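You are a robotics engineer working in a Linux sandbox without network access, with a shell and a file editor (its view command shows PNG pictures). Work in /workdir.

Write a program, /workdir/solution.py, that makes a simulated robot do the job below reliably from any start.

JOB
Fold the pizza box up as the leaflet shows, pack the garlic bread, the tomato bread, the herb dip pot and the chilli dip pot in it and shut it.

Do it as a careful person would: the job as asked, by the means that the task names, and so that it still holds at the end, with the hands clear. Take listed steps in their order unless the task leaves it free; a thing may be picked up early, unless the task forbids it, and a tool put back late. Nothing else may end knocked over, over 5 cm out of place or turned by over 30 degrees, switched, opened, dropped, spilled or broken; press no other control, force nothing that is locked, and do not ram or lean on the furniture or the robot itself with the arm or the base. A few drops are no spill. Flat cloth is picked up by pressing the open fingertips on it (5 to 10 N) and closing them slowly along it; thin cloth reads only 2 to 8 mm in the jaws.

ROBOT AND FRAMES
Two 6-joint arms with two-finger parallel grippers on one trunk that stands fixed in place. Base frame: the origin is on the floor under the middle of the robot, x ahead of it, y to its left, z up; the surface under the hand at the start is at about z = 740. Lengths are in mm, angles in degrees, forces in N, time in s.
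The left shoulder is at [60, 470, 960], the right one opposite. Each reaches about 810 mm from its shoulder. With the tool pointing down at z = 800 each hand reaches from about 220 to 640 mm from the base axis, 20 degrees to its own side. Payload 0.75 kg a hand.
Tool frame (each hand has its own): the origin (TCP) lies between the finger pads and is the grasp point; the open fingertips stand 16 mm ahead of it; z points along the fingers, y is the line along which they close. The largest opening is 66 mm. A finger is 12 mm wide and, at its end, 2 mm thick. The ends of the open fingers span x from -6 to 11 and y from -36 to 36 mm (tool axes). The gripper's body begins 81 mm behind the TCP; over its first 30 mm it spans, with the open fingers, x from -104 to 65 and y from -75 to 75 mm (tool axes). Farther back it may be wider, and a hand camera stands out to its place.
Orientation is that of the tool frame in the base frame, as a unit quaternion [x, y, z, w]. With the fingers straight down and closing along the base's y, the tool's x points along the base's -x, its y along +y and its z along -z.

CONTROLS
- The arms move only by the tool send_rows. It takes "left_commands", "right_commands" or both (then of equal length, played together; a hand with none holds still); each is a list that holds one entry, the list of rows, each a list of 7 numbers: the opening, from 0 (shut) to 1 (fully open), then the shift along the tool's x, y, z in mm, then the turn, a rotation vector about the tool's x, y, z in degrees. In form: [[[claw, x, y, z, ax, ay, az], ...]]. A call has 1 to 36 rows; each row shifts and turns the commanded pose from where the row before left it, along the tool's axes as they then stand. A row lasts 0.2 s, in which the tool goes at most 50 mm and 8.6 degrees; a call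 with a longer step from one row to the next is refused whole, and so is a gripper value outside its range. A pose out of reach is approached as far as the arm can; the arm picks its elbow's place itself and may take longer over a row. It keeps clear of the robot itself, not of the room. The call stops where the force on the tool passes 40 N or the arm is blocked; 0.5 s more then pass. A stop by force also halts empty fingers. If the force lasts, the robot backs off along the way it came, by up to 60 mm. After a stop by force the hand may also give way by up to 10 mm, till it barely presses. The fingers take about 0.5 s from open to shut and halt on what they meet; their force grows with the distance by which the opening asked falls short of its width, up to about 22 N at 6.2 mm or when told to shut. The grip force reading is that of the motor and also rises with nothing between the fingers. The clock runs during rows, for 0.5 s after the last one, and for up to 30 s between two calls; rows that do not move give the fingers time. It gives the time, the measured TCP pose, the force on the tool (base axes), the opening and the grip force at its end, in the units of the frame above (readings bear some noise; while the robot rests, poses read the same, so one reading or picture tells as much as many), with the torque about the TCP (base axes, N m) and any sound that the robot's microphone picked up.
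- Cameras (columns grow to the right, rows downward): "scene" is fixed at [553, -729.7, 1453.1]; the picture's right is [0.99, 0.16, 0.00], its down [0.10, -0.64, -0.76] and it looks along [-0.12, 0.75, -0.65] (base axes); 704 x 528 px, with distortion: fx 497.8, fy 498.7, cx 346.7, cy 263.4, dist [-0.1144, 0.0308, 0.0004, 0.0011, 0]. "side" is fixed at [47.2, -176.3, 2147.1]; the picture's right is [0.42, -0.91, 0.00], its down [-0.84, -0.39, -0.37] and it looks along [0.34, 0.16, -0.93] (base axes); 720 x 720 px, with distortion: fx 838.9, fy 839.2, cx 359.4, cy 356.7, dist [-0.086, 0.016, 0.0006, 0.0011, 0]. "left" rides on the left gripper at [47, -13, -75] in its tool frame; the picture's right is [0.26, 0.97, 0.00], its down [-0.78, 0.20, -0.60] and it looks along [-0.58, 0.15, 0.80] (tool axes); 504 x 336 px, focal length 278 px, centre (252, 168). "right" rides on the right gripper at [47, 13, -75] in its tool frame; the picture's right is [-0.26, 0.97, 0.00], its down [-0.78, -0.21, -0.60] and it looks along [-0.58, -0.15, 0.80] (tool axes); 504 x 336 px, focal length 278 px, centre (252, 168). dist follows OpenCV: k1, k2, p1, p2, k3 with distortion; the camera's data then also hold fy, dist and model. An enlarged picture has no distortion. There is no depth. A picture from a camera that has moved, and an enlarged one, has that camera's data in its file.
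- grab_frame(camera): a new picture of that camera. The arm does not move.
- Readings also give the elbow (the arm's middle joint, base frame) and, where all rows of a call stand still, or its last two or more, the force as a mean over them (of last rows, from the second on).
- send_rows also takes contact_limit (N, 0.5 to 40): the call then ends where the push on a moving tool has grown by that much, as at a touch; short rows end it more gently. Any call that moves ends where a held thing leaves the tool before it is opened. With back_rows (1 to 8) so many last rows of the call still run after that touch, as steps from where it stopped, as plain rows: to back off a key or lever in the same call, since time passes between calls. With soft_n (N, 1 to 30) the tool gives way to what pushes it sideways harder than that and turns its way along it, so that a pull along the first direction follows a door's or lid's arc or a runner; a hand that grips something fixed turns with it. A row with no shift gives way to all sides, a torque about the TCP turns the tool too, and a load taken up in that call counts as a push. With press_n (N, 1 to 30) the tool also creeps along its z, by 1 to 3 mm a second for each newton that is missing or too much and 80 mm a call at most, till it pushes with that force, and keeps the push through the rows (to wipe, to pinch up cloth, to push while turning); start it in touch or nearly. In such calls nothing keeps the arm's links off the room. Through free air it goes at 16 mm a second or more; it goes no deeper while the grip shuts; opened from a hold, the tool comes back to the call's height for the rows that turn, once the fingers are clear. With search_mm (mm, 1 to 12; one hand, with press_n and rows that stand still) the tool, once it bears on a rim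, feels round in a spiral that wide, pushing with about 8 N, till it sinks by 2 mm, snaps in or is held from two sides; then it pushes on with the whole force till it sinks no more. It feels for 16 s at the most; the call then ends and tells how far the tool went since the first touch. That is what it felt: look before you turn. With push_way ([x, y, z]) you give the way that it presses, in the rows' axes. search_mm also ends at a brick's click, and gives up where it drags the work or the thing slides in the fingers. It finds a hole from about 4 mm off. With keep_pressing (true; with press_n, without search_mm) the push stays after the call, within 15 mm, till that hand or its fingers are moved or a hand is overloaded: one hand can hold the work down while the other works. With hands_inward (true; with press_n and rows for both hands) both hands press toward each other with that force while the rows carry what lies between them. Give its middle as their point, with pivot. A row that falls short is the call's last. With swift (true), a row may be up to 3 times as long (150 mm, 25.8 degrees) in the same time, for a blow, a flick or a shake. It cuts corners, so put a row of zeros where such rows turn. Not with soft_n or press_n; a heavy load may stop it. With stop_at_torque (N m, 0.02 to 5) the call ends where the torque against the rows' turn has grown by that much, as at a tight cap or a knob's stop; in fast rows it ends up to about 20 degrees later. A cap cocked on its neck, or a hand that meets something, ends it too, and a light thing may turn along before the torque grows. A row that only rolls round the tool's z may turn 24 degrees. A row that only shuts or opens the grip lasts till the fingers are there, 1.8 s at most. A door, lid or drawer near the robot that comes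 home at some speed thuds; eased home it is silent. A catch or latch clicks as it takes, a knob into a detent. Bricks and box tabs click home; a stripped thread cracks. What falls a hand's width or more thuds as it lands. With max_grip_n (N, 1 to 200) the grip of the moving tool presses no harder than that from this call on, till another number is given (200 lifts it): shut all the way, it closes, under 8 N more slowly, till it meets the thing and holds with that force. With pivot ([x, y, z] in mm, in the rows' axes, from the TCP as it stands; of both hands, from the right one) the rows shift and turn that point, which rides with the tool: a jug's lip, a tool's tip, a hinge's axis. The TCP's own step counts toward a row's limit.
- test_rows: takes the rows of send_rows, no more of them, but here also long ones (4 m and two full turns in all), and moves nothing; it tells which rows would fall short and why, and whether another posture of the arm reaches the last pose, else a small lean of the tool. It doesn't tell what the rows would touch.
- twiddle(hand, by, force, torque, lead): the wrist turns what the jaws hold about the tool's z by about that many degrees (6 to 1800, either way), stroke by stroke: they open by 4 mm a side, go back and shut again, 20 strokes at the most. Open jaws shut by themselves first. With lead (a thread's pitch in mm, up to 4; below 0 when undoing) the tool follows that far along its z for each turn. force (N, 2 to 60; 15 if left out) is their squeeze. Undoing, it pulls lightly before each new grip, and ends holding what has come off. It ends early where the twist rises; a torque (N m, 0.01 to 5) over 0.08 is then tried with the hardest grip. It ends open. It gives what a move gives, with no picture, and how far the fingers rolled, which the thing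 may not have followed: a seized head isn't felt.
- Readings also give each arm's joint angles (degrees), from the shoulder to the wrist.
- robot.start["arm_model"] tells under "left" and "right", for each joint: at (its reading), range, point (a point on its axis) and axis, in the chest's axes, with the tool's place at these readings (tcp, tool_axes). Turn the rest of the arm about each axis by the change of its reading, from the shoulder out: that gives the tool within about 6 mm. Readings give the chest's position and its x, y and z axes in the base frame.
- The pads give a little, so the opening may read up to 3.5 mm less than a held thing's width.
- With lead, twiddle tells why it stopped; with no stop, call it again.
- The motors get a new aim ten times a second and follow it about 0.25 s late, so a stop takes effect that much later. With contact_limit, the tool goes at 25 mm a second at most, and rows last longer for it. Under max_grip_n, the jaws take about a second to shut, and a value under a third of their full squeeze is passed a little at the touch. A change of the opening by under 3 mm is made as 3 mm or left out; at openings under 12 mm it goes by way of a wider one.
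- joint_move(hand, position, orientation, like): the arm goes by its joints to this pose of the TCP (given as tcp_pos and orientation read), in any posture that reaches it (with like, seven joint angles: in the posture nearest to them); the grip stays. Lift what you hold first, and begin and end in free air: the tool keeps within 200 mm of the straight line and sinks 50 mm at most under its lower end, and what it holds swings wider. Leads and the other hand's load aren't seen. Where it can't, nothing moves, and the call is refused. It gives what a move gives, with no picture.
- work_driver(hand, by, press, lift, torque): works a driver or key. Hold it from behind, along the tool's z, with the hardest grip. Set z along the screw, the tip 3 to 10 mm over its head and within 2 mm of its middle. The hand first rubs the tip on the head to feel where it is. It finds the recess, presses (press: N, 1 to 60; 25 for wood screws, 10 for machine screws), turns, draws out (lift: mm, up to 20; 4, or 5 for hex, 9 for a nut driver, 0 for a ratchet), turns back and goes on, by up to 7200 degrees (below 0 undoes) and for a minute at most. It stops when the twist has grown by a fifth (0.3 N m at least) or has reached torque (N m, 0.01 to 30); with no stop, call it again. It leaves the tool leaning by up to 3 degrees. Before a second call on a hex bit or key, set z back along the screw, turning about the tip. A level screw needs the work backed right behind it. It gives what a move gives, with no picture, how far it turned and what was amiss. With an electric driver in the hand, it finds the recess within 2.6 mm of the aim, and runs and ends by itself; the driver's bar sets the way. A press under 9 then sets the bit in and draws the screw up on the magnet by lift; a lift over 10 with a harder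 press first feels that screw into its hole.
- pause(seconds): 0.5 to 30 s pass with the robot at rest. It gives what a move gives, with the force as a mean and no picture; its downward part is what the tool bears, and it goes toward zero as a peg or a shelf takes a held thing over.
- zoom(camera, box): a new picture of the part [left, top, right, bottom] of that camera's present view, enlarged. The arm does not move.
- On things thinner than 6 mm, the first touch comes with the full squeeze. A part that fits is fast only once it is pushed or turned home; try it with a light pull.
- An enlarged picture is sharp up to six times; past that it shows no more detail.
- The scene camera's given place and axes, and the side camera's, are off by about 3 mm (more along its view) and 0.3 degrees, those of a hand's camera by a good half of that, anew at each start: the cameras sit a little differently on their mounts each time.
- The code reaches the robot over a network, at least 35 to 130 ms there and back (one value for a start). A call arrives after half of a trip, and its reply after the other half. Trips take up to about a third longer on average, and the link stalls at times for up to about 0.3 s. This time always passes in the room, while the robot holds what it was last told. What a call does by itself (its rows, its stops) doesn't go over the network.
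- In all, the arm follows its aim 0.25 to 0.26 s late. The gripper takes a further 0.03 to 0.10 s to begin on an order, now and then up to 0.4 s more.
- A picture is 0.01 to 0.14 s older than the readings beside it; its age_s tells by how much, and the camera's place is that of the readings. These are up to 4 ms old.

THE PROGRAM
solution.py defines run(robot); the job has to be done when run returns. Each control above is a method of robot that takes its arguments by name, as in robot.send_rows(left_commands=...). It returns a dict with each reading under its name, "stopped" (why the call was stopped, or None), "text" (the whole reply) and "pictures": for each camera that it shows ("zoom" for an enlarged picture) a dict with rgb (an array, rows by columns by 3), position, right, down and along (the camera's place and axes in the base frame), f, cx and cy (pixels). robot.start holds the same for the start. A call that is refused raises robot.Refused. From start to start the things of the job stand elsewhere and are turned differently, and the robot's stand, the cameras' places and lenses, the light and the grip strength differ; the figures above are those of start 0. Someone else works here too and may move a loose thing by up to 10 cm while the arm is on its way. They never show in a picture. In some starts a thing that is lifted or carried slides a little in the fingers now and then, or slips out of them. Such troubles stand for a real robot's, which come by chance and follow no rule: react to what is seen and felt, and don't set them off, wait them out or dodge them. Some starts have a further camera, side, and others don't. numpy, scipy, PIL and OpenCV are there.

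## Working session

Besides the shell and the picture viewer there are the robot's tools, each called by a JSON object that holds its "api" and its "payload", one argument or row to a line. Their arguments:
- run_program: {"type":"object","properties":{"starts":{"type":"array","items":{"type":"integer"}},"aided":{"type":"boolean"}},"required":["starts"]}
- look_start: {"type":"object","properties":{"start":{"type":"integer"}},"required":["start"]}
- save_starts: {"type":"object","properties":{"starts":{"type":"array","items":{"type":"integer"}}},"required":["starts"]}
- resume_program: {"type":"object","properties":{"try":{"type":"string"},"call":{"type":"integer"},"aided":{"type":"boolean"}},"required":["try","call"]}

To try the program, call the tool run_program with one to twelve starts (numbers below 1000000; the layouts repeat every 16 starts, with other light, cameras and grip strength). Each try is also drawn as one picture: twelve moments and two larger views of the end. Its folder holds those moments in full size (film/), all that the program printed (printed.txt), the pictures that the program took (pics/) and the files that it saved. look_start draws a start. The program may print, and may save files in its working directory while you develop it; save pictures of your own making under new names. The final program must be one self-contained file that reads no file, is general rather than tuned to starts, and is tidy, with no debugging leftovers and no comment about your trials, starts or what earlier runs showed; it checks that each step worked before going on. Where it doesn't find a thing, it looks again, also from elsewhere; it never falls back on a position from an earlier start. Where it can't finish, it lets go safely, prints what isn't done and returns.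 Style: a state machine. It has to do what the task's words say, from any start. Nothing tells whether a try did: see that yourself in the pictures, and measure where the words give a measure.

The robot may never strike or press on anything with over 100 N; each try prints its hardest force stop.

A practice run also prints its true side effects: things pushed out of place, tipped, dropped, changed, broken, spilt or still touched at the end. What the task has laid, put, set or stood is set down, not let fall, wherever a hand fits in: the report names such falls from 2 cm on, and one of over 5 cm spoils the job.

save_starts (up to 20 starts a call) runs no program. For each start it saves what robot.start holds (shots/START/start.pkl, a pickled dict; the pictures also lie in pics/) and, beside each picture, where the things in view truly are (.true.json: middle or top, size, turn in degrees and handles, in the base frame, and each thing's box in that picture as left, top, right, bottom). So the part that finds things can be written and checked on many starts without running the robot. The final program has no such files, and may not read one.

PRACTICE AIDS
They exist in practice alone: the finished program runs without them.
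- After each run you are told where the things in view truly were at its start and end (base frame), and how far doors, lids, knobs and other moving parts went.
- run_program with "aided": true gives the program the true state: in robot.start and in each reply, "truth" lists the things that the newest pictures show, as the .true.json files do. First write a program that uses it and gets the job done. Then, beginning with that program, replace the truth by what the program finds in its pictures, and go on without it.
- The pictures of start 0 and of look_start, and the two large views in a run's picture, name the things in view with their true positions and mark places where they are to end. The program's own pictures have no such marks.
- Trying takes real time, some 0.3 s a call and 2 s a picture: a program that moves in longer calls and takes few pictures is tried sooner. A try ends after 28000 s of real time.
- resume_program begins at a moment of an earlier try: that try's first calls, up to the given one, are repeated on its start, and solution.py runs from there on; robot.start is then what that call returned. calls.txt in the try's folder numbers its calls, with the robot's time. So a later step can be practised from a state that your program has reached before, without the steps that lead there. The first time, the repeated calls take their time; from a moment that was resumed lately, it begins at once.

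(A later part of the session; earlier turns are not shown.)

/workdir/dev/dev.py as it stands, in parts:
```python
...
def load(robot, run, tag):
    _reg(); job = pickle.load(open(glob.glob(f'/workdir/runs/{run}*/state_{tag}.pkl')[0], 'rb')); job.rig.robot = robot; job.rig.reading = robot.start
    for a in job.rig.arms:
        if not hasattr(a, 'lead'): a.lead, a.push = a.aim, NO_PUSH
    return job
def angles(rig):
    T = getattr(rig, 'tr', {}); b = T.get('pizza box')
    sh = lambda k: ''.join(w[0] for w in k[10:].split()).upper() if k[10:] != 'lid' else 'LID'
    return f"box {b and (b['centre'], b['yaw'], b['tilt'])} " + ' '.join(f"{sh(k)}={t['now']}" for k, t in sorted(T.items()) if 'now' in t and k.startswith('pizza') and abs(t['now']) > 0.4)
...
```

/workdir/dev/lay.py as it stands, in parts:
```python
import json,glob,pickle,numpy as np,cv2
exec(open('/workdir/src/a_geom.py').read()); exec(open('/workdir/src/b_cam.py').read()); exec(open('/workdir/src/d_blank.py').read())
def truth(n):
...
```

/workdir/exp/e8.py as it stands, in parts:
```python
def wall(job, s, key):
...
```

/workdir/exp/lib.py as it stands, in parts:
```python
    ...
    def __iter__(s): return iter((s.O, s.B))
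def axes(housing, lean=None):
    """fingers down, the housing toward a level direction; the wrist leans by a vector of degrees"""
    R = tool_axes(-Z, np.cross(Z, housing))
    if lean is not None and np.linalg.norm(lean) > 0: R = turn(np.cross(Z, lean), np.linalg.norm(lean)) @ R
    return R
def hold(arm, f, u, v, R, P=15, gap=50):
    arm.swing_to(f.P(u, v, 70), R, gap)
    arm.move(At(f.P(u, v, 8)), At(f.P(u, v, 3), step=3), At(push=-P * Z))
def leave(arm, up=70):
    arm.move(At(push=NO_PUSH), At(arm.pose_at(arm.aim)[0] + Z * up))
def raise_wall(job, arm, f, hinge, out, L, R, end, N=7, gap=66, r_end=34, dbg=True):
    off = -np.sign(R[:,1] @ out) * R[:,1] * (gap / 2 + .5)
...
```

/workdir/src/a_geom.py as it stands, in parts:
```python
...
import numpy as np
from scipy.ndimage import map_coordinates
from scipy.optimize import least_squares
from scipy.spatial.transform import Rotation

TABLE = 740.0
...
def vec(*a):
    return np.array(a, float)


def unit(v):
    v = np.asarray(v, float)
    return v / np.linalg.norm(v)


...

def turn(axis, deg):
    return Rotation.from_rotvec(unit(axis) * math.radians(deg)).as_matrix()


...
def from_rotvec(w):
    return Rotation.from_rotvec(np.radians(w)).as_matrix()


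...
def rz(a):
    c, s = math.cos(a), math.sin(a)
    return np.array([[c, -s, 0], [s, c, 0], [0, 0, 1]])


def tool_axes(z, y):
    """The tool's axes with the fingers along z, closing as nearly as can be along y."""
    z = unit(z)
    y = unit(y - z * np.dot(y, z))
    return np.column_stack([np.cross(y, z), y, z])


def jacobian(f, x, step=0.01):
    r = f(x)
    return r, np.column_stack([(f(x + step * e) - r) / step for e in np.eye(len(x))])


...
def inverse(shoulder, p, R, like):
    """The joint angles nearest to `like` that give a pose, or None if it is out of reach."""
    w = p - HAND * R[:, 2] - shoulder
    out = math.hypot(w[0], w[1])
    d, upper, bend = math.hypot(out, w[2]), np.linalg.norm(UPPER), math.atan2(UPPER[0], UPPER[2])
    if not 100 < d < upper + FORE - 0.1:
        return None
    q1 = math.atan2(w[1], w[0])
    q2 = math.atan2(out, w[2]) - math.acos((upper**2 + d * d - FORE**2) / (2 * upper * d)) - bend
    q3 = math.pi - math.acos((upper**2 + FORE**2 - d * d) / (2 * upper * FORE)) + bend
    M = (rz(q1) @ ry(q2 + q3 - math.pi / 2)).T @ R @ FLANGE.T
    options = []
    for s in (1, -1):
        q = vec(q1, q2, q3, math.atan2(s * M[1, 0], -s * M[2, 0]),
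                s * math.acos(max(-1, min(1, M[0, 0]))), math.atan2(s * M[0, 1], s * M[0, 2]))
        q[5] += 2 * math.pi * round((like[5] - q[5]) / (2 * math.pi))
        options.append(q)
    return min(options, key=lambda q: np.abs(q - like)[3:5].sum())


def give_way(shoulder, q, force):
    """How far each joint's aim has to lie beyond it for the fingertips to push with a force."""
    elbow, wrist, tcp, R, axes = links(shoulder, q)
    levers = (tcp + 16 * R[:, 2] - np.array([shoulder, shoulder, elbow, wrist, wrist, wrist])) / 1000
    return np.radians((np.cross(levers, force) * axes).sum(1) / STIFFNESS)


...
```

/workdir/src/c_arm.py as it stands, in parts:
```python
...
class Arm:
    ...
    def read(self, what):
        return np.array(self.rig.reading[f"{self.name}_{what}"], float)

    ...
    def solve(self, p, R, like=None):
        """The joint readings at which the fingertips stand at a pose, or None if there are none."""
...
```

View /tmp/a.png

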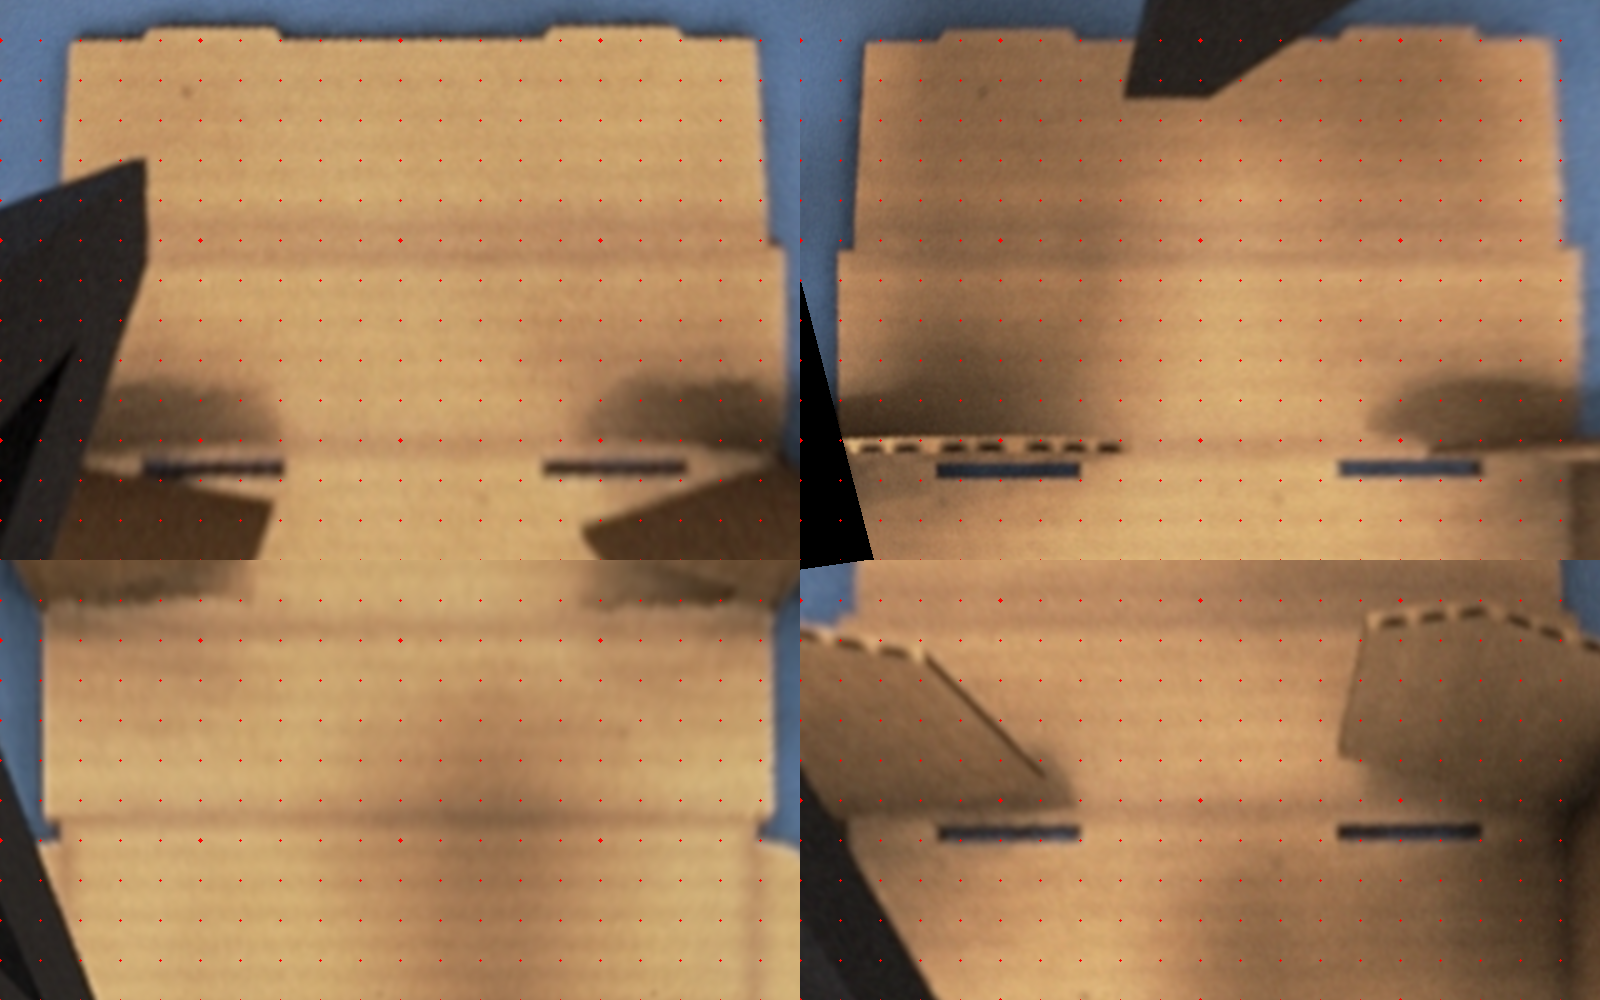

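```bash
cd /workdir && mkdir -p old && cp -r src old/src1 && cp dev/dev.py old/dev1.py && git init -q 2>/dev/null; rm src/c_arm.py src/d_blank.py src/m_job.py && python3 - <<'E'
import re
s=open('/workdir/src/a_geom.py').read()
old=s[s.index("    options = []\n"):s.index("def give_way")]
new='''    q = vec(q1, q2, q3, math.atan2(M[1, 0], -M[2, 0]), math.acos(max(-1, min(1, M[0, 0]))),
            math.atan2(M[0, 1], M[0, 2]))
    if like[4] < 0:
        q[3:] = q[3] - math.copysign(math.pi, q[3]), -q[4], q[5] + math.pi
    q[5] += 2 * math.pi * round((like[5] - q[5]) / (2 * math.pi))
    return q


'''
s=s.replace(old,new).replace('"""The joint angles nearest to `like` that give a pose, or None if it is out of reach."""','"""The joint angles of a pose with the wrist set as in `like`, or None if it is out of reach."""')
s=s.replace('''def turn(axis, deg):
    return Rotation.from_rotvec(unit(axis) * math.radians(deg)).as_matrix()
''','''def cross(a, b):
    return vec(a[1] * b[2] - a[2] * b[1], a[2] * b[0] - a[0] * b[2], a[0] * b[1] - a[1] * b[0])


def turn(axis, deg):
    return cv2.Rodrigues(unit(axis) * math.radians(deg))[0]
''').replace("return Rotation.from_rotvec(np.radians(w)).as_matrix()","return cv2.Rodrigues(np.radians(w))[0]")
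s=s[:s.index("def tool_axes")]+'''def axes(housing, lean=None):
    """The tool's axes with the fingers down and its motor housing toward a level direction.

    With `lean`, the wrist leans toward that vector by as many degrees as it is long."""
    R = np.column_stack([-housing, cross(Z, housing), -Z])
    if lean is not None and np.any(lean):
        R = turn(cross(Z, lean), np.linalg.norm(lean)) @ R
    return R


'''+s[s.index("def jacobian"):]
s=s.replace("from scipy.ndimage import map_coordinates","from scipy.ndimage import distance_transform_edt, map_coordinates").replace("from scipy.spatial.transform","from scipy.spatial.distance import cdist\nfrom scipy.spatial.transform")
open('/workdir/src/a_geom.py','w').write(s)
E
cat > src/b_cam.py <<'E'
# ------------------------------------------------------------------- cameras

class View:
    """A picture, what its colours tell, and the camera that took it."""

    def __init__(self, picture):
        self.rgb = np.asarray(picture["rgb"])
        self.p = np.array(picture["position"], float)
        self.R = np.column_stack([picture["right"], picture["down"], picture["along"]])
        self.f = vec(picture["f"], picture.get("fy", picture["f"]))
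        self.c = vec(picture["cx"], picture["cy"])
        self.dist = np.array(picture["dist"], float) if "dist" in picture else None
        self.size = vec(*self.rgb.shape[1::-1])
        self.doubt = vec(1.5, 1.5, 1.5)
        self.smooth = cv2.GaussianBlur(self.rgb.astype(np.float32), (0, 0), 0.7)
        bright = self.smooth.sum(-1)
        self.light = np.log(bright + 40)
        self.warm = self.smooth[..., 0] - self.smooth[..., 2]
        tint = self.warm / (bright + 60)
        robot = ((self.smooth.max(-1) < 75) & (np.abs(self.warm) < 16)).astype(np.uint8)
        self.hidden = cv2.dilate(cv2.erode(robot, np.ones((3, 3))), np.ones((9, 9)))
        self.card = np.clip((tint - 0.06) / 0.04, 0, 1)
        self.table = np.clip((-tint - 0.05) / 0.04, 0, 1) * (self.smooth[..., 2] > self.smooth[..., 1])
        evidence = (1.25 * self.card - 0.75 * self.table - 0.25) * (1 - self.hidden)
        self.evidence = cv2.resize(evidence.astype(np.float32), None, fx=0.5, fy=0.5, interpolation=cv2.INTER_AREA)

    def placed(self, p, R):
        other = object.__new__(View)
        other.__dict__.update(self.__dict__, p=p, R=R)
        return other

    def moved(self, x, about):
        """The view from a camera that is shifted by x[:3] and turned by x[3:] about a point."""
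        R = from_rotvec(x[3:])
        return self.placed(about + R @ (self.p - about) + x[:3], R @ self.R)

    def depth(self, P):
        return (P - self.p) @ self.R[:, 2]

    def project(self, P):
        d = (P - self.p) @ self.R
        a = d[..., :2] / np.maximum(d[..., 2:], 1e-3)
        if self.dist is not None:
            k1, k2, p1, p2, k3 = self.dist
            x, y = np.clip(a[..., 0], -1.5, 1.5), np.clip(a[..., 1], -1.5, 1.5)
            r = x * x + y * y
            s = 1 + k1 * r + k2 * r * r + k3 * r**3
            a = np.stack([x * s + 2 * p1 * x * y + p2 * (r + 2 * x * x),
                          y * s + p1 * (r + 2 * y * y) + 2 * p2 * x * y], -1)
        return self.c + self.f * a

    def normals(self, P, along, out):
        """Pixels of edge points, and the picture's unit vectors across the edge, to the side `out`."""
        q = self.project(P)
        n = (self.project(P + along) - q)[:, ::-1] * [1, -1]
        n /= np.maximum(np.linalg.norm(n, axis=1), 1e-9)[:, None]
        return q, n * np.where(((self.project(P + out) - q) * n).sum(1) < 0, -1, 1)[:, None]

    def mask(self, polygons, scale=1.0):
        """The pixels that some flat polygons cover."""
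        mask = np.zeros((self.size[::-1] * scale).round().astype(int), np.uint8)
        for P in polygons:
            d = self.depth(P) - 20
            if d.min() < 0:
                ahead = []
                for a, b, da, db in zip(P, np.roll(P, -1, 0), d, np.roll(d, -1)):
                    ahead += [a] * int(da > 0) + [a + (b - a) * da / (da - db + 1e-9)] * int(da * db < 0)
                P = np.array(ahead)
            if len(P):
                cv2.fillPoly(mask, [((self.project(P) * scale - 0.5) * 16).astype(np.int32)], 1, shift=4)
        return mask

    def from_above(self, image, corner, shape, mm, z):
        """An image as it lies on a level plane, zero where unseen. Index i runs along x, j along y."""
        i, j = np.indices(shape)
        q = self.project(np.stack([corner[0] + mm * i, corner[1] + mm * j, np.full(shape, z)], -1)) - 0.5
        return cv2.remap(image.astype(np.float32), np.clip(q, -9, 9999).astype(np.float32), None, cv2.INTER_LINEAR)


def sample(image, pixels, order=1, outside=np.nan):
    return map_coordinates(image, [pixels[..., 1] - 0.5, pixels[..., 0] - 0.5], order=order, cval=outside)


def falls(image, hidden, q, n, reach):
    """Offsets along the normals, and how steeply the image falls at each."""
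    s = np.arange(-reach - 1.5, reach + 1.6, 0.5)
    line = q[:, None] + s[None, :, None] * n[:, None]
    profile = sample(image, line)
    return s[2:-2], np.nan_to_num(profile[:, :-4] - profile[:, 4:]) * (sample(hidden, line[:, 2:-2], 0, 1) == 0)


def steepest(s, fall, least):
    """The offset of the steepest near fall along each normal, and which of them are clear edges."""
    k = np.clip(np.argmax(fall * np.exp(-(s / s[-1])**2 / 2), 1), 1, len(s) - 2)
    a, b, c = (fall[np.arange(len(k)), k + i] for i in (-1, 0, 1))
    offset = s[k] + 0.25 * np.clip((a - c) / np.minimum(a - 2 * b + c, -1e-6), -2, 2)
    return offset, (b > least) & (a > 0) & (c > 0)


E
cat > src/c_box.py <<'E'
# ------------------------------------------------------------------- the box

def both_halves(half):
    return half + [(-u, v) for u, v in reversed(half)]


def pair(name, parent, out, outline):
    """A panel on the far side of the box and its twin on the near side."""
    return {f"{side} {name}": (parent.format(side), vec(s * out[0], out[1], 0), [(s * u, v) for u, v in outline])
            for side, s in SIDES.items()}


SIDES = {"near": -1, "far": 1}
CARD = 3.0
# Each panel's parent, its way out from the crease, and its outline, which begins on that crease.
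# In the flat blank, u runs across it to the far side and v along it from the lid to the front wall.
PANELS = {
    "base": (None, None, both_halves([(91.5, 96.6), (91.5, -96.5)])),
    **pair("wall", "base", X, [(91.5, -92.9), (139.5, -92.9), (139.5, 93.4), (91.5, 93.4)]),
    **pair("front ear", "{} wall", Y, [(95, 93.4), (95, 154.5), (127.5, 154.5), (137.5, 134), (137.5, 93.4)]),
    **pair("back ear", "{} wall", -Y, [(95, -92.9), (95, -147), (127, -147), (137.3, -128), (137.5, -92.9)]),
    "front wall": ("base", Y, both_halves([(92.7, 96.6), (92.7, 144.6)])),
    "wall top": ("front wall", Y, both_halves([(88.5, 144.6), (88.5, 151.5)])),
    "inner wall": ("wall top", Y, both_halves([(88.3, 151.5), (85.3, 198.7), (69, 198.7), (65, 201.7),
                                               (35.5, 201.7), (32, 198.7)])),
    "back wall": ("base", -Y, both_halves([(91.4, -96.5), (91.4, -144.5)])),
    "lid": ("back wall", -Y, both_halves([(87.2, -144.5), (87.2, -327.5)])),
    **pair("wing", "lid", X, [(87.2, -150), (94, -151), (100, -154.5), (110, -164.5), (118.7, -177),
                              (127, -193.5), (127, -303.5), (87.2, -320)]),
    "flap": ("lid", -Y, both_halves([(82, -327.5), (70, -365.8)])),
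}
NAMES = list(PANELS)
OUTLINES = [np.array([(u, v, CARD / 2) for u, v in outline]) for _, _, outline in PANELS.values()]
MAP_CORNER = vec(-150, -380)


def study_panels():
    """Points along all outlines (panel, place, way along, way out), a map of the flat blank,
    and for each panel the creases that move it."""
    edges, flat = [], np.full((1200, 600), 255, np.uint8)
    moved_by = np.zeros((len(NAMES), len(NAMES)))
    for k, (outline, (parent, _, _)) in enumerate(zip(OUTLINES, PANELS.values())):
        cv2.fillPoly(flat, [np.round((outline[:, :2] - MAP_CORNER) * 2).astype(np.int32)], k)
        sense = np.sign(np.cross(outline, np.roll(outline, -1, 0))[:, 2].sum())
        for a, b in zip(outline, np.roll(outline, -1, 0)):
            length = np.linalg.norm(b - a)
            for t in (np.arange(length // 6) + 0.5) / max(length // 6, 1):
                edges.append((k, a + t * (b - a), unit(b - a), sense * cross(unit(b - a), Z)))
        if parent:
            moved_by[k] = moved_by[NAMES.index(parent)]
            moved_by[k, k] = 1
    return (*map(np.array, zip(*edges)), flat, moved_by[:, 1:])


EDGE_PANEL, EDGE_PLACE, EDGE_ALONG, EDGE_OUT, FLAT_MAP, MOVED_BY = study_panels()
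Edges = namedtuple("Edges", "index P q n outer")


class Box:
    """The box on the table: x and y of its base, its turn, and the angle of each crease."""

    def __init__(self, state):
        self.state = np.array(state, float)
        self.origin, self.yaw = vec(*self.state[:2], TABLE), self.state[2]
        self.B = rz(math.radians(self.yaw))
        self.U, self.V = self.B[:, 0], self.B[:, 1]
        self._frames = None

    @staticmethod
    def flat(x, y, yaw):
        return Box(np.r_[x, y, yaw, np.zeros(len(NAMES) - 1)])

    def __getitem__(self, name):
        return self.state[2 + NAMES.index(name)]

    def folded(self, angles):
        state = self.state.copy()
        for name, angle in angles.items():
            state[2 + NAMES.index(name)] = angle
        return Box(state)

    def at(self, x, y, yaw):
        return Box(np.r_[x, y, yaw, self.state[3:]])

    def P(self, u, v, z):
        return self.origin + self.B @ vec(u, v, z)

    def D(self, u, v, z):
        return self.B @ vec(u, v, z)

    def frames(self):
        """Each panel's turn and shift from the flat blank into the room."""
        if self._frames is None:
            Rs, ts = [self.B], [self.origin]
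            for k, name in enumerate(NAMES[1:], 1):
                parent, out, _ = PANELS[name]
                R, t, crease = Rs[NAMES.index(parent)], ts[NAMES.index(parent)], OUTLINES[k][0]
                Rs.append(R @ turn(cross(out, Z), self.state[2 + k]))
                ts.append(t + (R - Rs[k]) @ crease)
            self._frames = np.array(Rs), np.array(ts)
        return self._frames

    def on(self, name, u, v, z=CARD / 2):
        """Where a point of the flat blank now is."""
        Rs, ts = self.frames()
        return Rs[NAMES.index(name)] @ vec(u, v, z) + ts[NAMES.index(name)]

    def polygons(self):
        return [outline @ R.T + t for outline, R, t in zip(OUTLINES, *self.frames())]

    def points(self):
        Rs, ts = self.frames()
        return np.einsum("nij,nj->ni", Rs[EDGE_PANEL], EDGE_PLACE) + ts[EDGE_PANEL]

    def first_hit(self, eye, P):
        """Which panel each ray from the eye through P meets first (-1: none), and how far beyond P."""
        Rs, ts = self.frames()
        start, way = np.einsum("kij,ki->kj", Rs, eye - ts), (P - eye) @ Rs
        t = (CARD / 2 - start[:, 2:]) / (way[..., 2] + 1e-9)
        cell = np.clip((start[:, None, :2] + t[..., None] * way[..., :2] - MAP_CORNER) * 2 + 0.5, 0, [599, 1199])
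        cell = cell.astype(int)
        t[(FLAT_MAP[cell[..., 1], cell[..., 0]] != np.arange(len(NAMES))[:, None]) | (t <= 0)] = np.inf
        nearest = t.min(0)
        return np.where(nearest < np.inf, t.argmin(0), -1), (nearest - 1) * np.linalg.norm(P - eye, axis=1)

    def edges(self, view, margin=0):
        """The edge points that a view should show: outer ones with no card behind them, and inner ones."""
        Rs, P = self.frames()[0], self.points()
        q = view.project(P)
        index = np.flatnonzero(np.all((q > 3 - margin) & (q < view.size - 3 + margin), 1) & (view.depth(P) > 30))
        P, R = P[index], Rs[EDGE_PANEL[index]]
        along, out = (np.einsum("nij,nj->ni", R, way[index]) for way in (EDGE_ALONG, EDGE_OUT))
        across = np.cross(P - view.p, along)
        sideways = np.linalg.norm(across, axis=1)
        across *= (np.sign((across * out).sum(1)) / (sideways + 1e-9))[:, None]
        behind, beyond = self.first_hit(view.p, P + across * (2 + view.depth(P) / view.f[0] * 1.5)[:, None])
        slanted = np.abs((Rs[behind][:, :, 2] * R[:, :, 2]).sum(1)) < 0.8
        seen = (self.first_hit(view.p, P + 0.5 * out)[1] > -4) & (sideways > 0.25 * view.depth(P))
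        seen &= (behind < 0) | (beyond > 8) | (slanted & (beyond > -6))
        outer = behind < 0
        P = P + across * (outer * CARD / 2 * np.abs((across * R[:, :, 2]).sum(1)))[:, None]
        return Edges(index[seen], P[seen], *view.normals(P[seen], along[seen], across[seen]), outer[seen])

    def gradients(self, index, P, g):
        """How g . P changes with each number of the state, for points of the outlines."""
        Rs, ts = self.frames()
        creases = np.array([R @ outline[0] + t for outline, R, t in zip(OUTLINES, Rs, ts)])[1:]
        ways = np.array([R @ cross(PANELS[name][1], Z) for name, R in zip(NAMES[1:], Rs[1:])])
        swing = (np.cross(P, g) @ ways.T - g @ np.cross(ways, creases).T) * MOVED_BY[EDGE_PANEL[index]]
        return np.c_[g[:, :2], np.radians(np.cross(P - self.origin, g)[:, 2]), np.radians(swing)]


# ------------------------------------------------- finding the box in pictures

Sighting = namedtuple("Sighting", "box spread share count")


def find_edges(view, edges, reach):
    """How far from where it is expected each edge lies in the picture, and which are found."""
    offset, found = steepest(*falls(view.warm, view.hidden, edges.q, edges.n, reach), 22)
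    found &= np.nan_to_num(sample(view.card, edges.q + (offset[:, None] + 2.5) * edges.n), nan=1) < 0.5
    s, fall = falls(view.light, view.hidden, edges.q, edges.n, min(reach, 4))
    inner_offset, inner_found = steepest(s, np.abs(fall), 0.08)
    return np.where(edges.outer, offset, inner_offset), np.where(edges.outer, found, inner_found & (reach < 7))


def cover_score(views, box):
    """How much card, and how little table, the box would cover."""
    polygons = box.polygons()
    return sum(4 * view.evidence[view.mask(polygons, 0.5) > 0].sum() for view in views)


def edge_score(views, box):
    """How well the pictures show the edges that the box would have."""
    score = 0
    for view in views:
        edges = box.edges(view)
        fall = np.abs(falls(view.light, view.hidden, edges.q, edges.n, 1.5)[1]).max(1)
        width = np.minimum(view.f[0] / view.depth(edges.P), 1.5) * (sample(view.hidden, edges.q, 0, 1) == 0)
        score += 25 * ((np.clip((fall - 0.04) / 0.1, 0, 1) - 0.4) * width).sum()
    return score


def climb(score, x, steps, first, last):
    """Pattern search for the highest score, with steps that shrink from `first` to `last` times."""
    best, size = score(x), first
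    while size >= last:
        tried = [x + sign * size * step for step in steps for sign in (1, -1)]
        scores = [score(y) for y in tried]
        if max(scores) > best + 1e-6:
            best, x = max(scores), tried[np.argmax(scores)]
        else:
            size /= 2
    return x


def slide_to_fit(views, box, leeway):
    """Shifts and turns the box, by about `leeway` mm, to where it covers the most card."""
    def score(x):
        away = (x - box.state[:3]) * [1, 1, 3] / leeway
        return cover_score(views, box.at(*x)) - 40 * away @ away

    turns = [np.r_[box.U[:2] * v * 0.006, 0.35] for v in (0, -120, -250)]
    return box.at(*climb(score, box.state[:3], [X, Y, *turns], max(leeway / 2, 3), 1.5))


def swing_to_fit(views, box, name, expected, spread):
    """Sets one crease to the angle that suits the pictures best."""
    tried = np.arange(max(expected - 2.5 * spread, 0), expected + 2.5 * spread + 1, 2.5)
    boxes = [box.folded({name: angle}) for angle in tried]
    scores = [cover_score(views, b) + edge_score(views, b) for b in boxes] - 12 * ((tried - expected) / spread)**2
    return boxes[np.argmax(scores)]


def fit_edges(views, box, prior, spread):
    """Fits the whole state, and a small shift of each camera, to the edges in the pictures."""
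    size = len(prior)
    x = np.r_[box.state, np.zeros(3 * len(views))]
    mean = np.r_[prior, x[size:]]
    firmness = 1 / np.concatenate([spread] + [view.doubt for view in views])**2
    for reach in (7, 5, 4, 3, 2.5):
        box, rows, misses, trust, expected, good = Box(x[:size]), [], [], [], 0, 0
        for k, view in enumerate(views):
            mine = slice(size + 3 * k, size + 3 * k + 3)
            view = view.placed(view.p + x[mine], view.R)
            edges = box.edges(view)
            offset, found = find_edges(view, edges, reach)
            g = np.column_stack([((view.project(edges.P + e) - edges.q) * edges.n).sum(1) for e in (X, Y, Z)])
            J = np.zeros((len(g), len(x)))
            J[:, :size], J[:, mine] = box.gradients(edges.index, edges.P, g), -g
            pixels = np.linalg.norm(g, axis=1)
            rows.append(J[found])
            misses.append(offset[found])
            trust.append(1 / (0.6 + (np.where(edges.outer, 1.0, 3.0) * pixels)**2)[found])
            clear = edges.outer & (sample(view.hidden, edges.q, 0, 1) == 0)
            expected += clear.sum()
            good += (clear & found & (np.abs(offset) < 1.5 + 0.5 * pixels)).sum()
        J, miss, trust, step = np.concatenate(rows), np.concatenate(misses), np.concatenate(trust), 0 * x
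        for _ in range(5):
            w = trust / (1 + (2.5 * (miss - J @ step) / reach)**2)**2
            information = J.T @ (J * w[:, None]) + np.diag(firmness)
            step = np.linalg.solve(information, J.T @ (w * miss) + firmness * (mean - x))
        x = x + step
    x[3:size] = np.maximum(x[3:size], -2)
    return Sighting(Box(x[:size]), np.sqrt(np.diag(np.linalg.inv(information)))[:size], good / max(expected, 1), good)


def track(views, box, leeway, changed):
    """Finds the box near where it was. `changed` gives creases with their likely angle and its spread."""
    spread = np.r_[leeway, leeway, leeway / 3, np.where(box.state[3:] == 0, 0.01, 3.0)]
    for name, (_, doubt) in changed.items():
        spread[2 + NAMES.index(name)] = doubt
    guess = box = box.folded({name: angle for name, (angle, _) in changed.items()})
    for _ in range(2 if changed else 1):
        if leeway > 3:
            box = slide_to_fit(views, box, leeway)
        if changed:
            box = box.at(*fit_edges(views, box, guess.state, spread).box.state[:3])
        for name, (angle, doubt) in changed.items():
            box = swing_to_fit(views, box, name, angle, doubt)
        leeway = min(leeway, 3)
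    seen = fit_edges(views, box, guess.state, spread)
    return seen._replace(box=Box(np.where(spread < 0.1, guess.state, seen.box.state)))


def search_blank(views):
    """Tries the flat blank's shape all over the table."""
    corner, shape, mm = vec(-100, -750), (280, 400), 4.0
    evidence = sum(view.from_above(view.card - view.table, corner, shape, mm, TABLE) for view in views)
    best = (-np.inf, None)
    for yaw in range(-180, 180, 3):
        inner = np.zeros((201, 201), np.uint8)
        for polygon in Box.flat(0, 0, yaw).polygons():
            cv2.fillPoly(inner, [np.round(polygon[:, 1::-1] / mm + 100).astype(np.int32)], 1)
        rim = cv2.dilate(inner, np.ones((13, 13))) - inner
        border = inner - cv2.erode(inner, np.ones((13, 13)))
        kernel = inner / inner.sum() + border / border.sum() - 1.5 * rim / rim.sum()
        score = cv2.filter2D(evidence, -1, kernel.astype(np.float32), borderType=cv2.BORDER_CONSTANT)
        at = np.unravel_index(np.argmax(score), shape)
        if score[at] > best[0]:
            best = (score[at], Box.flat(*(corner + mm * np.array(at)), yaw))
    return best[1]


E
cat > dev/vis.py <<'E'
import pickle,numpy as np,cv2,time,glob
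for _f in ('a_geom','b_cam','c_box'): exec(open(f'/workdir/src/{_f}.py').read())
np.set_printoptions(precision=1,suppress=True,linewidth=200)
def mkview(d):
    v=View(dict(rgb=d['rgb'],position=d['p'],right=d['R'][:,0],down=d['R'][:,1],along=d['R'][:,2],f=d['f'][0],fy=d['f'][1],cx=d['c'][0],cy=d['c'][1],**({'dist':d['dist']} if d.get('dist') is not None else {})))
    if 'doubt' in d: v.doubt=d['doubt']
    return v
def draw(v,box):
    im=v.rgb.copy(); e=box.edges(v); off,fd=find_edges(v,e,2.5)
    im[v.hidden>0]=im[v.hidden>0]//2+np.array([40,0,40],np.uint8)
    for q,o,f in zip(e.q,e.outer,fd): cv2.circle(im,tuple(((q-0.5)*4).round().astype(int).tolist()),4,((0,255,0) if o else (0,255,255)) if f else (255,0,0),-1,shift=2)
    return im
def mosaic(ims,cols,w=504,path='/tmp/a.png'):
    ims=[cv2.resize(i,(w,int(w*2/3)),interpolation=cv2.INTER_AREA) for i in ims]
    while len(ims)%cols: ims.append(ims[0]*0)
    cv2.imwrite(path,np.vstack([np.hstack(ims[i:i+cols]) for i in range(0,len(ims),cols)])[...,::-1])
E
cat > /tmp/t.py <<'E'
exec(open('/workdir/dev/vis.py').read())
vs,T=pickle.load(open('/workdir/runs/063_start0/views.pkl','rb')); vs=[mkview(d) for d in vs]
true={'near wall':77.8,'far wall':70,'near front ear':90.3,'far front ear':88,'near back ear':90.1,'far back ear':86.3}
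print(len(EDGE_PANEL)); rng=np.random.default_rng(0); ims=[]
for sel in ([0],[1],[2],[3],[4],[5],[0,4]):
    b=Box.flat(383+rng.normal()*10,120+rng.normal()*10,-4+rng.normal()*3); t=time.time()
    s=track([vs[i] for i in sel],b,20,{k:(80,10) if 'wall' in k else (70,25) for k in true})
    print(sel,s.box.state[:9],s.spread[:9],round(s.share,2),s.count,round(time.time()-t,1))
    if len(sel)==1: ims.append(draw(vs[sel[0]],s.box))
mosaic(ims,3)
E
python3 /tmp/t.py
```

```text
981
[0] [384.7 119.4  -3.9  79.6  71.9  83.6  78.9  90.4  86.7] [1.5 1.5 0.1 0.6 0.6 2.1 2.2 3.1 3.6] 0.96 148 2.1
[1] [384.3 119.4  -4.   78.2  74.6  70.   69.1  92.3  81.3] [ 1.6  1.8  0.1  0.7  2.4 25.   4.   2.7  5.9] 0.96 105 1.9
[2] [383.6 119.3  -3.8  80.   74.2  72.5  65.8  70.   70. ] [ 1.7  1.6  0.3  8.1  1.9  7.1  5.1 25.  25. ] 0.83 54 1.1
[3] [383.6 120.4  -3.9  79.2  72.   90.7  91.1  90.   68.9] [1.5 1.7 0.1 1.3 0.8 1.6 2.4 1.5 5.6] 0.93 55 1.8
[4] [382.1 118.8  -3.9  79.9  71.2  87.2  93.8  80.8  69.6] [1.5 1.5 0.1 0.6 0.7 2.5 3.4 3.  2.9] 0.96 164 2.1
[5] [381.2 119.9  -3.8  80.   80.   70.   70.   70.   70. ] [ 1.9  1.6  0.2 10.  10.  25.  25.  25.  25. ] 1.0 67 1.2
[0, 4] [383.5 119.1  -3.9  79.7  71.6  86.8  87.5  81.1  87. ] [1.1 1.1 0.1 0.4 0.4 1.7 1.7 3.  2.2] 0.96 312 3.8
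```

View /tmp/a.png

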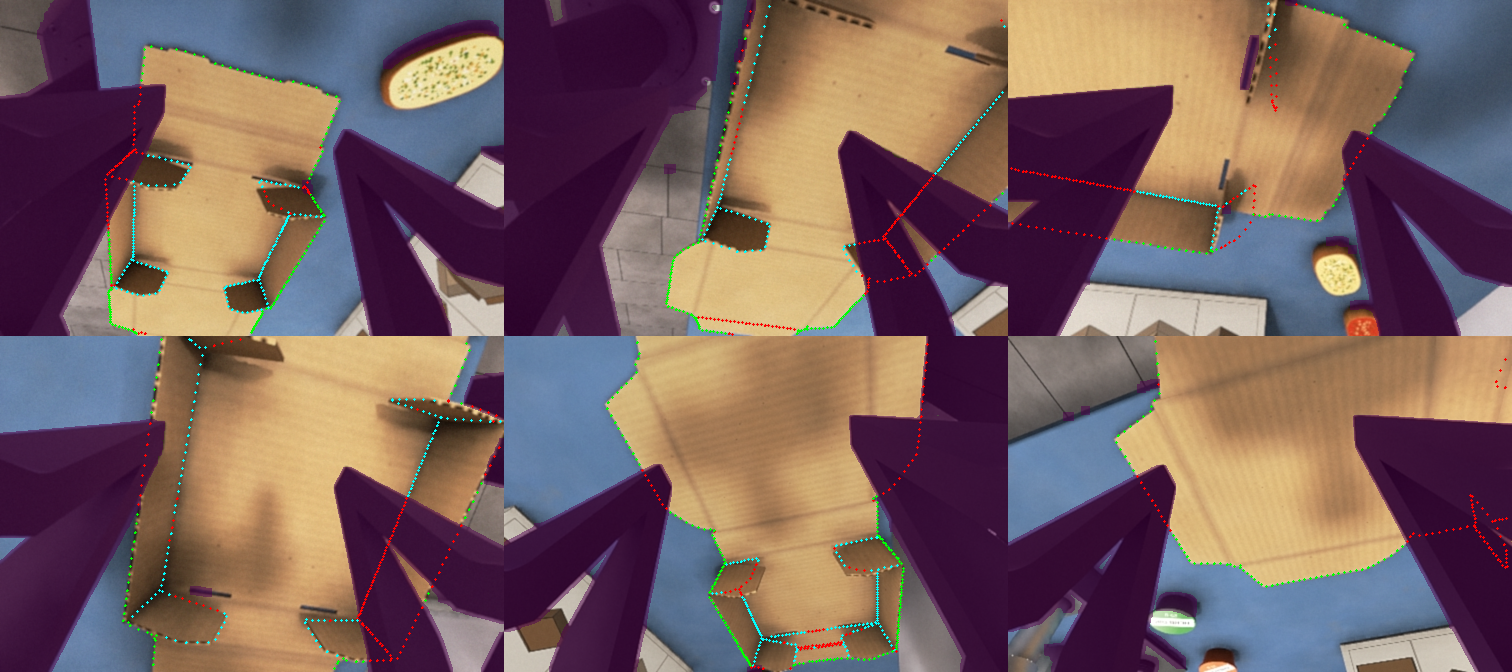

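```bash
cd /workdir && grep -l "SAVED six" runs/*/printed.txt; for f in $(grep -l "left off\|^held" runs/04[89]*/printed.txt); do echo $f; cut -c1-170 $f | head -30; done; grep -h "click" runs/04*/printed.txt | head -3; cut -c1-200 runs/045*/printed.txt | head -20; python3 -c "
import pickle; S=pickle.load(open('shots/0/start.pkl','rb')); print(S.keys())"
```

```text
  >> 854.2 heard: click, click
BW 0 lid ? flap ? wings ? ? @411,138,180 t0
[-45.5  49.8  81.4 -57.1  31.3  88.5]
flap
lean 0.0 q [  36.7   34.8  100.1    3.8   43.3 -146.2]
w66 f0 M0.41 F(-5,19) tip(-0.7,-0.8) | w58 f11 M-0.21 F(-5,19) tip(2.1,-0.9) | w57 | w57 | w55 | w46 | w37 | w37 f12 M-0.03 F(12,20) tip(18.5,0.4) | None
BW -0 lid 0 flap 22 wings 0 0 @412,143,-179 t0
  roll w2.5 f22 M-0.01 F(4,7) BW -0 lid 0 flap 92 wings 0 0 @412,143,-179 t0
  off BW -0 lid 0 flap 47 wings 0 0 @412,143,-179 t0
near
lean 0.0 q [ 52.   33.1 103.5   4.1  41.4 137.8]
w65 f0 M0.65 F(-1,24) tip(1.1,0.3) | w57 f10 M0.18 F(2,30) tip(8.3,-0.5) | w55 | w55 | w53 | w46 | w40 | w40 f8 M-0.17 F(10,26) tip(17.4,1.1) | None
BW -0 lid 0 flap 47 wings 24 0 @413,145,-179 t0
  roll w2.2 f22 M-0.17 F(4,7) BW -0 lid 0 flap 47 wings 116 0 @413,145,-179 t0
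  off BW -0 lid 0 flap 47 wings 58 0 @413,145,-179 t0
  roll w2.2 f21 M-2.63 F(17,8) BW -0 lid 0 flap 47 wings 141 1 @413,142,-179 t0
  off BW -0 lid 0 flap 47 wings 83 1 @413,143,-179 t0
far
lean 0.0 q [ 36.6  58.4  52.    4.1  68.  -57.6]
w65 f0 M-0.61 F(3,25) tip(-0.8,-2.0) | w62 f11 M-0.47 F(2,25) tip(-0.7,-2.1) | w62 | w61 | w59 | w52 | w42 | w42 f8 M0.18 F(10,14) tip(8.8,-0.8) | None
BW -0 lid 0 flap 47 wings 83 26 @416,141,178 t0
dict_keys(['stopped', 'text', 'time_s', 'left_tcp_pos', 'left_orientation', 'left_contact_force', 'left_wrist_torque', 'left_gripper_width', 'left_finger_force', 'left_joint angles', 'left_elbow', 'right_tcp_pos', 'right_orientation', 'right_contact_force', 'right_wrist_torque', 'right_gripper_width', 'right_finger_force', 'right_joint angles', 'right_elbow', 'chest position', 'chest axes', 'pictures', 'arm_model'])
```

```bash
cd /workdir && cat > /tmp/t.py <<'E'
exec(open('/workdir/dev/vis.py').read())
import json,os
def truth(n):
    T={}
    for f in glob.glob(f'/workdir/shots/{n}/pics/*.true.json'):
        for t in json.load(open(f))['things']: T.setdefault(t['name'],t)
    return T
D={}; tiles=[]
for n in os.listdir('shots'):
    S=pickle.load(open(f'shots/{n}/start.pkl','rb'))
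    for cam in ('left','right','scene','side'):
        v=View(S['pictures'][cam]); th=json.load(open(f'shots/{n}/pics/000_{cam}.true.json'))['things']
        for t in th:
            if t['name'] in ('garlic bread','tomato bread','herb dip pot','chilli dip pot','pizza box lid') and 'box' in t:
                l,tp,r,b=t['box']; c=v.rgb[tp+(b-tp)//5:b-(b-tp)//5,l+(r-l)//5:r-(r-l)//5].reshape(-1,3).astype(float)
                c=c[(np.ptp(c,axis=1)>45)&(c[:,2]<c.max(1))]
                if len(c)>25:
                    D.setdefault((t['name'],cam in('left','right')),[]).append([np.median(np.log((c[:,0]+8)/(c[:,1]+8))),np.median(np.log((c[:,2]+8)/(c[:,1]+8))),np.median(c.max(1))])
                    if cam in('left','right') and 'pizza' not in t['name']: tiles.append(cv2.resize(v.rgb[max(tp-8,0):b+8,max(l-8,0):r+8],(90,70)))
np.set_printoptions(precision=2)
for k,a in sorted(D.items()): a=np.array(a); print(k,len(a),*[np.percentile(a[:,i],[0,10,50,90,100]) for i in range(3)])
tiles=tiles[:60]
while len(tiles)%15: tiles.append(tiles[0]*0)
cv2.imwrite('/tmp/a.png',np.vstack([np.hstack(tiles[i:i+15]) for i in range(0,len(tiles),15)])[...,::-1])
E
python3 /tmp/t.py
```

```text
('chilli dip pot', False) 62 [0.1  0.18 0.43 0.62 0.81] [-0.89 -0.73 -0.49 -0.3  -0.16] [ 72.   208.25 239.5  252.45 254.  ]
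('chilli dip pot', True) 30 [0.14 0.19 0.34 0.48 0.73] [-0.53 -0.5  -0.44 -0.23 -0.17] [ 81.   169.6  232.5  247.15 254.  ]
('garlic bread', False) 59 [-0.01  0.04  0.11  0.2   0.28] [-0.62 -0.58 -0.52 -0.43 -0.38] [111.5 167.6 221.  245.4 255. ]
('garlic bread', True) 31 [-0.07  0.04  0.08  0.13  0.14] [-0.58 -0.55 -0.48 -0.33 -0.31] [194. 209. 236. 252. 255.]
('herb dip pot', False) 52 [-0.72 -0.59 -0.49 -0.33 -0.14] [-0.82 -0.73 -0.59 -0.38 -0.24] [123.   142.   177.   220.65 238.  ]
('herb dip pot', True) 14 [-0.71 -0.59 -0.3  -0.22 -0.21] [-0.82 -0.65 -0.4  -0.27 -0.23] [140.  174.6 204.  235.7 253. ]
('pizza box lid', False) 53 [0.   0.13 0.2  0.26 0.29] [-0.5  -0.42 -0.37 -0.34 -0.28] [142.  176.6 208.  239.  255. ]
('pizza box lid', True) 42 [0.02 0.12 0.17 0.22 0.28] [-0.46 -0.41 -0.38 -0.36 -0.28] [123.  186.2 216.5 241.6 255. ]
('tomato bread', False) 62 [0.5  0.78 0.9  1.   1.02] [-0.61 -0.59 -0.52 -0.38 -0.16] [141.   156.1  189.5  217.85 248.  ]
('tomato bread', True) 30 [0.71 0.77 0.9  0.97 1.05] [-0.63 -0.61 -0.55 -0.49 -0.32] [172.   181.55 206.   234.2  243.  ]
```

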